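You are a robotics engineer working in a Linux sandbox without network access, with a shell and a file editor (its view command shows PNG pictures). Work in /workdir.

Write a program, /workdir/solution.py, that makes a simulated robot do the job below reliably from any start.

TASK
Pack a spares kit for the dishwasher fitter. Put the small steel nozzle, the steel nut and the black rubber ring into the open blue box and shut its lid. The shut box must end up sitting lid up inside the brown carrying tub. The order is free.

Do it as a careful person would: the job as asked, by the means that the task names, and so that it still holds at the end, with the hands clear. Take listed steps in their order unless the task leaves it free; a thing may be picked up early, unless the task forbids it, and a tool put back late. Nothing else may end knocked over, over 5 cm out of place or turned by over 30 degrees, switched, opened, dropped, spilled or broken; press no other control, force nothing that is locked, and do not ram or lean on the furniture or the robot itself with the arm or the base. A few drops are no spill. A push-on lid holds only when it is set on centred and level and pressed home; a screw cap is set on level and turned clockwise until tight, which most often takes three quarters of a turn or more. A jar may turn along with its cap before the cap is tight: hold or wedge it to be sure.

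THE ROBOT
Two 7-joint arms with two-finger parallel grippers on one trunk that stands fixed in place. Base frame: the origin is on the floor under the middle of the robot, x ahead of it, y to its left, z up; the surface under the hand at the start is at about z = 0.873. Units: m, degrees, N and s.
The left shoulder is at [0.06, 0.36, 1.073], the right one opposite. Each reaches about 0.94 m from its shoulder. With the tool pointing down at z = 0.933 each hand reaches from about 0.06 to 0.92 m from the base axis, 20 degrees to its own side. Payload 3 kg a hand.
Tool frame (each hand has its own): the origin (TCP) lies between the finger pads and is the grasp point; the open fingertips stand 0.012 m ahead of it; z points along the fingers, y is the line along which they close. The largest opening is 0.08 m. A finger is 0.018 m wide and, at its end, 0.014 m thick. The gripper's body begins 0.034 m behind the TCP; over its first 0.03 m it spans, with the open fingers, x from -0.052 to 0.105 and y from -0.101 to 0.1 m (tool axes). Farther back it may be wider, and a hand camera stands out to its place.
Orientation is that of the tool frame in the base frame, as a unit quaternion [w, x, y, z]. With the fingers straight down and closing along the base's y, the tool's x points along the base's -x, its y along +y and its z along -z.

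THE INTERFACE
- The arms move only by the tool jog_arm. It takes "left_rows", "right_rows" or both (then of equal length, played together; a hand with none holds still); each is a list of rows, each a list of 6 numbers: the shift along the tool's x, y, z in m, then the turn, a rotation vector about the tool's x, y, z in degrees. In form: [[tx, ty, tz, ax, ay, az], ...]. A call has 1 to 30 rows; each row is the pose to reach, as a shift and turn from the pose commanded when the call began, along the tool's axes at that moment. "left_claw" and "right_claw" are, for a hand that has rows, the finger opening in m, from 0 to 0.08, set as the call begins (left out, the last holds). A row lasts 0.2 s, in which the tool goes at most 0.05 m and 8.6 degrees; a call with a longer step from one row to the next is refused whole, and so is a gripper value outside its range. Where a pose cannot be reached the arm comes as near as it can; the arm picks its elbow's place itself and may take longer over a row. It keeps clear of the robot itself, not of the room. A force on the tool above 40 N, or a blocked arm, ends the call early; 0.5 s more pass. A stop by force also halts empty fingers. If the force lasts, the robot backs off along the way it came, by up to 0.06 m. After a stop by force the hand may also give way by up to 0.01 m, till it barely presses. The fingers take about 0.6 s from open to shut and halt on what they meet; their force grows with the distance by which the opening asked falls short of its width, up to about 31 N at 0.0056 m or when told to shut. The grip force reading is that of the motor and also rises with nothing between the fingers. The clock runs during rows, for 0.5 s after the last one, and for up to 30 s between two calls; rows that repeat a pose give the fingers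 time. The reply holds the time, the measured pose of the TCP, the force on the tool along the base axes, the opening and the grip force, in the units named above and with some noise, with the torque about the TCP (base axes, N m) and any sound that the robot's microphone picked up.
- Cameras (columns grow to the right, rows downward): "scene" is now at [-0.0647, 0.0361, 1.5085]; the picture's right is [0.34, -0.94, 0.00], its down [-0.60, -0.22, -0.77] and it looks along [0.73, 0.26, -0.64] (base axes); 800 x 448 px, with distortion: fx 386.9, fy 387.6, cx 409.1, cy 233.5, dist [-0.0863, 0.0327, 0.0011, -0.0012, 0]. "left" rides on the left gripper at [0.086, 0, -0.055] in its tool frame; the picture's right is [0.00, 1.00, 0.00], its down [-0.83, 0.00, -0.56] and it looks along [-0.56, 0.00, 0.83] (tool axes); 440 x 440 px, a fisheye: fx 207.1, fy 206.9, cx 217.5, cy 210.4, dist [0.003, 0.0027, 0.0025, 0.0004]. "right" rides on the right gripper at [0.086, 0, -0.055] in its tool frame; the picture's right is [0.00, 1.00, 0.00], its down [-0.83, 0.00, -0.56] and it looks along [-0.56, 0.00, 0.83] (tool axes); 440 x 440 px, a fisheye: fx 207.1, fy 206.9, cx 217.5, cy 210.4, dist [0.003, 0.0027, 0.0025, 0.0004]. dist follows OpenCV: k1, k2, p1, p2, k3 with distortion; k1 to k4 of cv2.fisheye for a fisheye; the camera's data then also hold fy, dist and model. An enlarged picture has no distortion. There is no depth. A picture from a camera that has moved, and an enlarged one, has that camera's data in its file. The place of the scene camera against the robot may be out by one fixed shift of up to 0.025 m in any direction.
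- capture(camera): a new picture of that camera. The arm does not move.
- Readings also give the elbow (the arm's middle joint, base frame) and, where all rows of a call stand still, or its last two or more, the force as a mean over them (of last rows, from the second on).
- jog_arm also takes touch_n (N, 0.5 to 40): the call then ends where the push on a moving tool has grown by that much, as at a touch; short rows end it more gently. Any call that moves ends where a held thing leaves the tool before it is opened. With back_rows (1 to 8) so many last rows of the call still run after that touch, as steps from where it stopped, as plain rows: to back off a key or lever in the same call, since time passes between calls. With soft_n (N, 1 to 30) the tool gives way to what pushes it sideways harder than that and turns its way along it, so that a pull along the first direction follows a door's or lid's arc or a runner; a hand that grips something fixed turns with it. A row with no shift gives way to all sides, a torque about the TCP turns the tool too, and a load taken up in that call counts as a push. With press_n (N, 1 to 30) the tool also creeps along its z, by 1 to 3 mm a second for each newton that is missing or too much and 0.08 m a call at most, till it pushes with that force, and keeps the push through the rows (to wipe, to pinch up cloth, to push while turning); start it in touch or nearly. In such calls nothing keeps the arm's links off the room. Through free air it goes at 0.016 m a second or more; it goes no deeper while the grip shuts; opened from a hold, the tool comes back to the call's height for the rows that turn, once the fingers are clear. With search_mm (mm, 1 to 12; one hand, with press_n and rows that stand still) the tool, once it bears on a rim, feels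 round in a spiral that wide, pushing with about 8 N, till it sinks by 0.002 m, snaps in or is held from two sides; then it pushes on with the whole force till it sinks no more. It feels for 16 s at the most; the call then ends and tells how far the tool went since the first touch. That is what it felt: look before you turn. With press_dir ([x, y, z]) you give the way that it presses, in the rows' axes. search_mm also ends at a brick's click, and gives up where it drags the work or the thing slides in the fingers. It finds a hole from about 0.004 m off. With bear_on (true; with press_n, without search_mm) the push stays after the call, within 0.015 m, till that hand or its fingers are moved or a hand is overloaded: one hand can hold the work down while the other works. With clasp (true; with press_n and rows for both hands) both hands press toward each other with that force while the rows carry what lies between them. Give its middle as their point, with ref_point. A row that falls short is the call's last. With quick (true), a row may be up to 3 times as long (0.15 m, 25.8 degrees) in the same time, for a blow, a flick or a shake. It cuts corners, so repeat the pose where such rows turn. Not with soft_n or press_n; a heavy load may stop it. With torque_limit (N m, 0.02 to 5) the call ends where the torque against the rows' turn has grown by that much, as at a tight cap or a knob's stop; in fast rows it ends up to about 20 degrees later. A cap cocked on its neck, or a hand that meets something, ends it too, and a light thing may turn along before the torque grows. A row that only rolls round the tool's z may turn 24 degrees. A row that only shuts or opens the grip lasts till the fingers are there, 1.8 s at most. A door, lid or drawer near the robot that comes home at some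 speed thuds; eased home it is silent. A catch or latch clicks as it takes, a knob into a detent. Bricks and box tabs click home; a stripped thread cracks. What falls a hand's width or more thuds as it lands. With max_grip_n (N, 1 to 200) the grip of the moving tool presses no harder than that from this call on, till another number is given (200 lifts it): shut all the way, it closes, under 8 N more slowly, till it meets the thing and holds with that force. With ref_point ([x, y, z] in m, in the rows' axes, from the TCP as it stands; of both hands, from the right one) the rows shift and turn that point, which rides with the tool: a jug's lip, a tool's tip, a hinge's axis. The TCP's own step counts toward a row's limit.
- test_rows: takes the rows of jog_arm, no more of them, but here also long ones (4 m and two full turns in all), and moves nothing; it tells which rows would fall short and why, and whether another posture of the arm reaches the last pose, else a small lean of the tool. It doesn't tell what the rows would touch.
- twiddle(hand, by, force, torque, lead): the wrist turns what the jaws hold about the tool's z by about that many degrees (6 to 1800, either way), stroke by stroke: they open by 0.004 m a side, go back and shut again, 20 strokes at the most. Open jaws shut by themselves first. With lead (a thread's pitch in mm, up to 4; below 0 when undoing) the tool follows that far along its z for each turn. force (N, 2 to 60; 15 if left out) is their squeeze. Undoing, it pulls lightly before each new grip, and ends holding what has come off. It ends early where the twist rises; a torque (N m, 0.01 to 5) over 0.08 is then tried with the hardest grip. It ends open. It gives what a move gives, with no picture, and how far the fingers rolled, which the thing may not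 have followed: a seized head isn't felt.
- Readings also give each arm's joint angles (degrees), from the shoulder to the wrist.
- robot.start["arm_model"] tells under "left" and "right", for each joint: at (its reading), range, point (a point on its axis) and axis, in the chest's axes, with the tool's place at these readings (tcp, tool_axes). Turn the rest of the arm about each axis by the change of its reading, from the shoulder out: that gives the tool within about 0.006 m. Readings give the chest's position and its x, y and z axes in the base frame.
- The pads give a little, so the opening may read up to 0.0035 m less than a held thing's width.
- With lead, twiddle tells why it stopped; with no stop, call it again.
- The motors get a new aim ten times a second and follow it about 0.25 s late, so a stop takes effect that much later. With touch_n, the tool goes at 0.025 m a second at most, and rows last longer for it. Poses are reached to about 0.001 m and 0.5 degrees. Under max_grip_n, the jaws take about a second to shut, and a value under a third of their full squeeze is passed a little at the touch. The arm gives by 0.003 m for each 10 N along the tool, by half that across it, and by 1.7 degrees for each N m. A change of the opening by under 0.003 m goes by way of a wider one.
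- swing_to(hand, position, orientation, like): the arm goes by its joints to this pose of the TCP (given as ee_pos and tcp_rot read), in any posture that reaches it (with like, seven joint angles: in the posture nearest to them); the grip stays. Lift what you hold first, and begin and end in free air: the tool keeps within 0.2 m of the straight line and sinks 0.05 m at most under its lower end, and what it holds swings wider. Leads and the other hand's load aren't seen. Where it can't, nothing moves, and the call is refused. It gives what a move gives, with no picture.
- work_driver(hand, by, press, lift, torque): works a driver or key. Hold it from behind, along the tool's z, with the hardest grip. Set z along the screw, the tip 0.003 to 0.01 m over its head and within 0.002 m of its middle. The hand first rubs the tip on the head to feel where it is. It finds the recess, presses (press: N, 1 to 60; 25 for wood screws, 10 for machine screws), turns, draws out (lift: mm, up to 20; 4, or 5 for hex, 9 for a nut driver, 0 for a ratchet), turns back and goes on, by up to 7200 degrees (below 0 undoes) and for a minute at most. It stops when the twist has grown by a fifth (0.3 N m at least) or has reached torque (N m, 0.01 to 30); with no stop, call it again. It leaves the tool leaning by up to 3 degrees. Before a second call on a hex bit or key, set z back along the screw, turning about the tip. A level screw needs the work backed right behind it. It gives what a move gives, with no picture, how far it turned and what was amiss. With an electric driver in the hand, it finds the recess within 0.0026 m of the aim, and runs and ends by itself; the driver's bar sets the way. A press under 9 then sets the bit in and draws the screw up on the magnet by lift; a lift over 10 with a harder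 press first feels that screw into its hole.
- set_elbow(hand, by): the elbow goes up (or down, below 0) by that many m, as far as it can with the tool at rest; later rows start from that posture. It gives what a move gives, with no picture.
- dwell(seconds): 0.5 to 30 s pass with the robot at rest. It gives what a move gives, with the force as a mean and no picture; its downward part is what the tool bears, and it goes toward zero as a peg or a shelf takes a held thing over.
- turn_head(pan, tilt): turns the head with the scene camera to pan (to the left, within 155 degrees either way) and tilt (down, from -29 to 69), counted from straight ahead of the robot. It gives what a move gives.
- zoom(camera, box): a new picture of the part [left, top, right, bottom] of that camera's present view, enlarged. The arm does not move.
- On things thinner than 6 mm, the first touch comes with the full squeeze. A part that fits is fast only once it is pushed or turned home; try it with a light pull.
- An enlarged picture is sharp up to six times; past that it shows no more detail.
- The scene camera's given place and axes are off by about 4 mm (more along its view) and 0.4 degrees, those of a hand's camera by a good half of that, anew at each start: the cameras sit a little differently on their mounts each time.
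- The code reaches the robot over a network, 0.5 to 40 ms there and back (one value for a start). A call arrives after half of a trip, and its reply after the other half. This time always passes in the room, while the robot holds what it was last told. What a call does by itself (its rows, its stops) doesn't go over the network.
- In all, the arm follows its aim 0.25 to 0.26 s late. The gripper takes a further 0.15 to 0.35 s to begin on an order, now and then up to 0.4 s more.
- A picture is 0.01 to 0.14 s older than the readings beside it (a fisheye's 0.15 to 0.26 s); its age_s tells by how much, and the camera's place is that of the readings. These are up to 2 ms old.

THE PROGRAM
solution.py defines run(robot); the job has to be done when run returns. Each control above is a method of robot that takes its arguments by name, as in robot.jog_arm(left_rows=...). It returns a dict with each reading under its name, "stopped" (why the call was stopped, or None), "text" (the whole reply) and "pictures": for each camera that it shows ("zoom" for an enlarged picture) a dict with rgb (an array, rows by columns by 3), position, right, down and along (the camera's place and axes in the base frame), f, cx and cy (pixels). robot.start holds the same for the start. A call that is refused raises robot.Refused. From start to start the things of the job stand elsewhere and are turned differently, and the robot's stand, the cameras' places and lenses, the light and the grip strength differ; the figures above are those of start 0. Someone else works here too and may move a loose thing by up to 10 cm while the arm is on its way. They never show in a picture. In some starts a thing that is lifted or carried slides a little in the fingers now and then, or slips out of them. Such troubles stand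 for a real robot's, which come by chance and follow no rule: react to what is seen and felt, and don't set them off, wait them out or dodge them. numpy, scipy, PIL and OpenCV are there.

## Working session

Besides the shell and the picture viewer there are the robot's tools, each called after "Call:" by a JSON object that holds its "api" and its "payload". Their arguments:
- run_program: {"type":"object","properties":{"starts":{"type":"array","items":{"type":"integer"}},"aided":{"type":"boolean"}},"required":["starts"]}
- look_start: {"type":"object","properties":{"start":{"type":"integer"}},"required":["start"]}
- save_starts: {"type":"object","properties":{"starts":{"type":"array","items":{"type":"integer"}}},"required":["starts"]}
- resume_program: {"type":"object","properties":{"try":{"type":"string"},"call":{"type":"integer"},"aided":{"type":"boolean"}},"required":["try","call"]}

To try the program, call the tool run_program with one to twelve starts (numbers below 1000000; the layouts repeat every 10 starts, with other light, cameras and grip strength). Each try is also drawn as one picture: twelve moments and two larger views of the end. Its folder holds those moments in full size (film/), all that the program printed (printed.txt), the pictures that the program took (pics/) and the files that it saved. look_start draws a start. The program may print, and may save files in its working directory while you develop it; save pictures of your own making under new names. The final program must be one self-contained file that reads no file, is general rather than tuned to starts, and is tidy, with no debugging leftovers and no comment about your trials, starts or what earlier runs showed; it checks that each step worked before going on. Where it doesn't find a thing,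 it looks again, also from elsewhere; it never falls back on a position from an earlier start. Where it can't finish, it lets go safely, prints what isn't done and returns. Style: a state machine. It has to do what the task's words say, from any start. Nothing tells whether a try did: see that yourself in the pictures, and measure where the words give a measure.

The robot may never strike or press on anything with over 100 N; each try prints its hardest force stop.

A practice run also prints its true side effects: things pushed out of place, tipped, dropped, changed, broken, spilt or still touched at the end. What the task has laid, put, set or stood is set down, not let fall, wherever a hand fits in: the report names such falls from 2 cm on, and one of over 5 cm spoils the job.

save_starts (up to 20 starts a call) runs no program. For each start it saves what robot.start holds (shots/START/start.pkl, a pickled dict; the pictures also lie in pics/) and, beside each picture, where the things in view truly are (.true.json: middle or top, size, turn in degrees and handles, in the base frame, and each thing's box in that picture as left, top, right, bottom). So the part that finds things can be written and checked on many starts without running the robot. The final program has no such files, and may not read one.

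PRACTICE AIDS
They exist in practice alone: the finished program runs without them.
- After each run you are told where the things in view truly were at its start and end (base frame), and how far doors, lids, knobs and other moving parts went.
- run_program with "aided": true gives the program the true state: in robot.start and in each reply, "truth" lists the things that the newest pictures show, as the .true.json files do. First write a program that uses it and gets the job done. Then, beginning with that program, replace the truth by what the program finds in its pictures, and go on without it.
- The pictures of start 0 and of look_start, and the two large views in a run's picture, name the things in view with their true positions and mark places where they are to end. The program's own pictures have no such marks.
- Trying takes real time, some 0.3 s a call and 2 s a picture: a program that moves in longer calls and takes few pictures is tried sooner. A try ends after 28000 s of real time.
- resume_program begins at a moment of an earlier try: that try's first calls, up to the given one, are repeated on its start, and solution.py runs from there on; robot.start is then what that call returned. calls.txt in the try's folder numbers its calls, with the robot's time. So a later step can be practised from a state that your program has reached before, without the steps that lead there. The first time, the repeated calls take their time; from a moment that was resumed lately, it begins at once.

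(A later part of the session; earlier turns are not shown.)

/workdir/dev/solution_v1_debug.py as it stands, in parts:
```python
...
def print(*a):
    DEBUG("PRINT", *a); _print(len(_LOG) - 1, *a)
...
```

```bash
cd /workdir; cmp solution.py dev/v4e/solution_final.py && cmp solution.py runs/065_start132/solution.py && echo same; ls runs/065_start132/pics | grep png | tr '\n' ' '; cat runs/065_start132/printed.txt
```

```text
same
000_left.png 000_right.png 000_scene.png 005_left.png 007_left.png 012_right.png 015_right.png 018_right.png 019_zoom.png 020_zoom.png 021_zoom.png 022_zoom.png 023_zoom.png 024_zoom.png 025_zoom.png 028_right.png 029_zoom.png 030_zoom.png 032_zoom.png 033_zoom.png 034_zoom.png 037_right.png 038_zoom.png 044_right.png 045_zoom.png 056_right.png 066_right.png 067_zoom.png 073_right.png 074_zoom.png 084_right.png 094_right.png 095_zoom.png 103_left.png 104_zoom.png 113_left.png 123_left.png 124_zoom.png 128_left.png 143_left.png 145_left.png 150_right.png 152_right.png 155_right.png 156_zoom.png 157_zoom.png 158_zoom.png 159_zoom.png 160_zoom.png 161_zoom.png 162_zoom.png 163_zoom.png 165_right.png 166_zoom.png 167_zoom.png 168_zoom.png 170_zoom.png 176_left.png 194_left.png 195_zoom.png 198_left.png 200_left.png 204_right.png 207_right.png 209_right.png 210_zoom.png 211_zoom.png 212_zoom.png 213_zoom.png 215_zoom.png 216_zoom.png 217_zoom.png 218_zoom.png 222_left.png 223_zoom.png 231_left.png 240_left.png carry: stopped in row 7 (left hand): the held thing left the tool; the commanded pose is now the measured one
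inspect: a part that was set down is not to be seen in the box
The nut was set down in the box, but couldn't be made out there afterwards.
The kit is packed, shut and in the tub.
```

View /workdir/runs/065_start132/film.png

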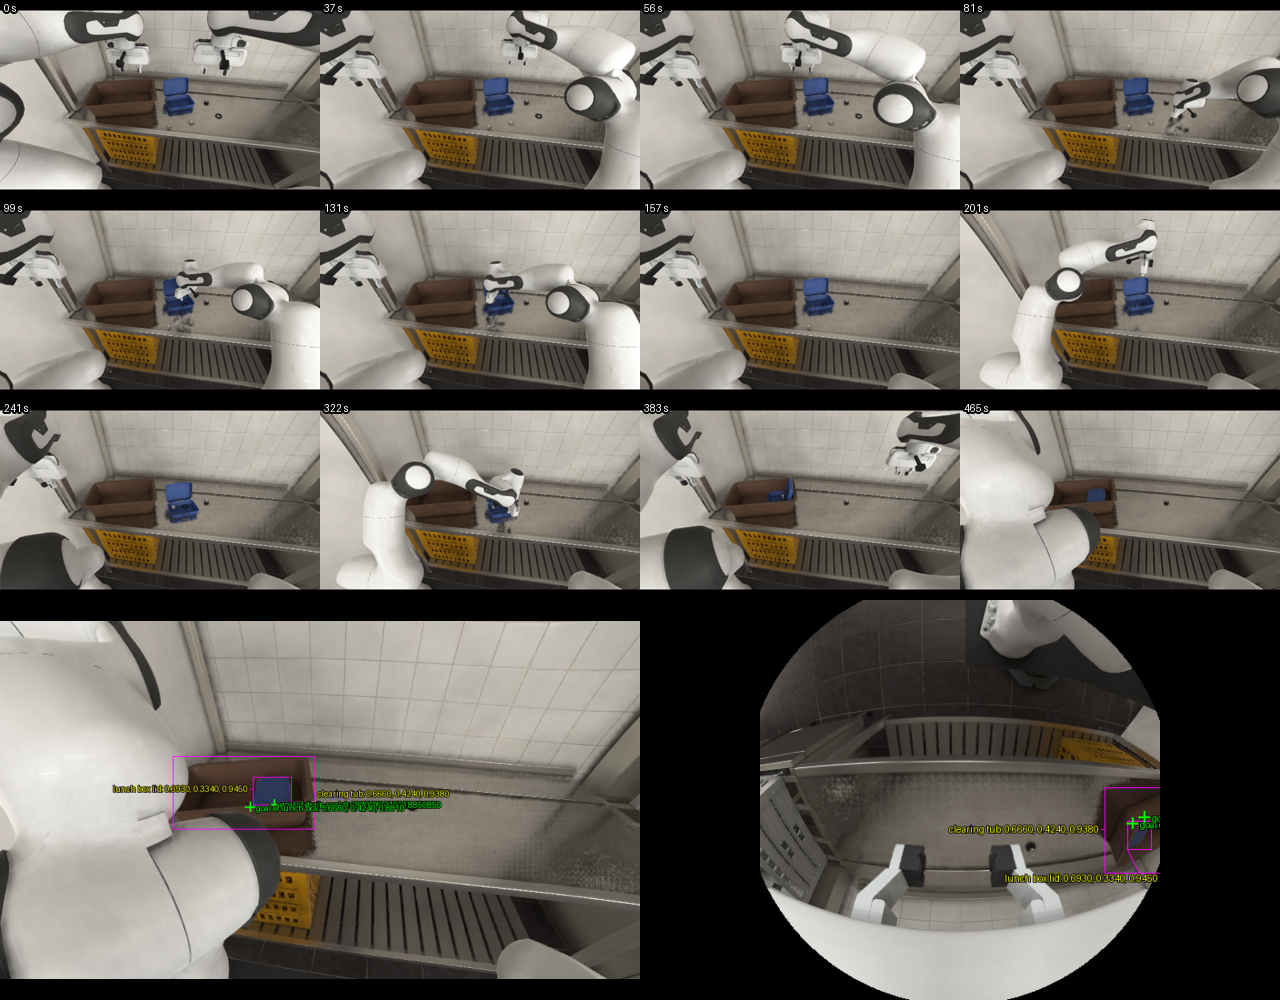

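```bash
cd /workdir; cmp solution.py dev/v4e/solution_final.py && echo same; wc -l solution.py; python3 -c "import ast;ast.parse(open('solution.py').read());print('parses')"; grep -nE "open\(|pickle|truth|DEBUG|imwrite|np\.save|np\.load" solution.py; ls -d runs/065_* ; for s in 129 130 131 132; do echo "== $s"; cat runs/065_start$s/printed.txt | tail -25; done
```

```text
same
1740 solution.py
parses
runs/065_start123
runs/065_start124
runs/065_start125
runs/065_start126
runs/065_start127
runs/065_start128
runs/065_start129
runs/065_start130
runs/065_start131
runs/065_start132
runs/065_start133
runs/065_start134
== 129
carry: stopped in row 12 (right hand): the held thing left the tool; the commanded pose is now the measured one
The kit is packed, shut and in the tub.
== 130
reach: the box or its lid is not where it should be
inspect: the box or its lid is not where it should be
The kit is packed, shut and in the tub.
== 131
put_down: stopped in row 14 (right hand): the held thing left the tool; the commanded pose is now the measured one
The kit is packed, shut and in the tub.
== 132
carry: stopped in row 7 (left hand): the held thing left the tool; the commanded pose is now the measured one
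inspect: a part that was set down is not to be seen in the box
The nut was set down in the box, but couldn't be made out there afterwards.
The kit is packed, shut and in the tub.
```

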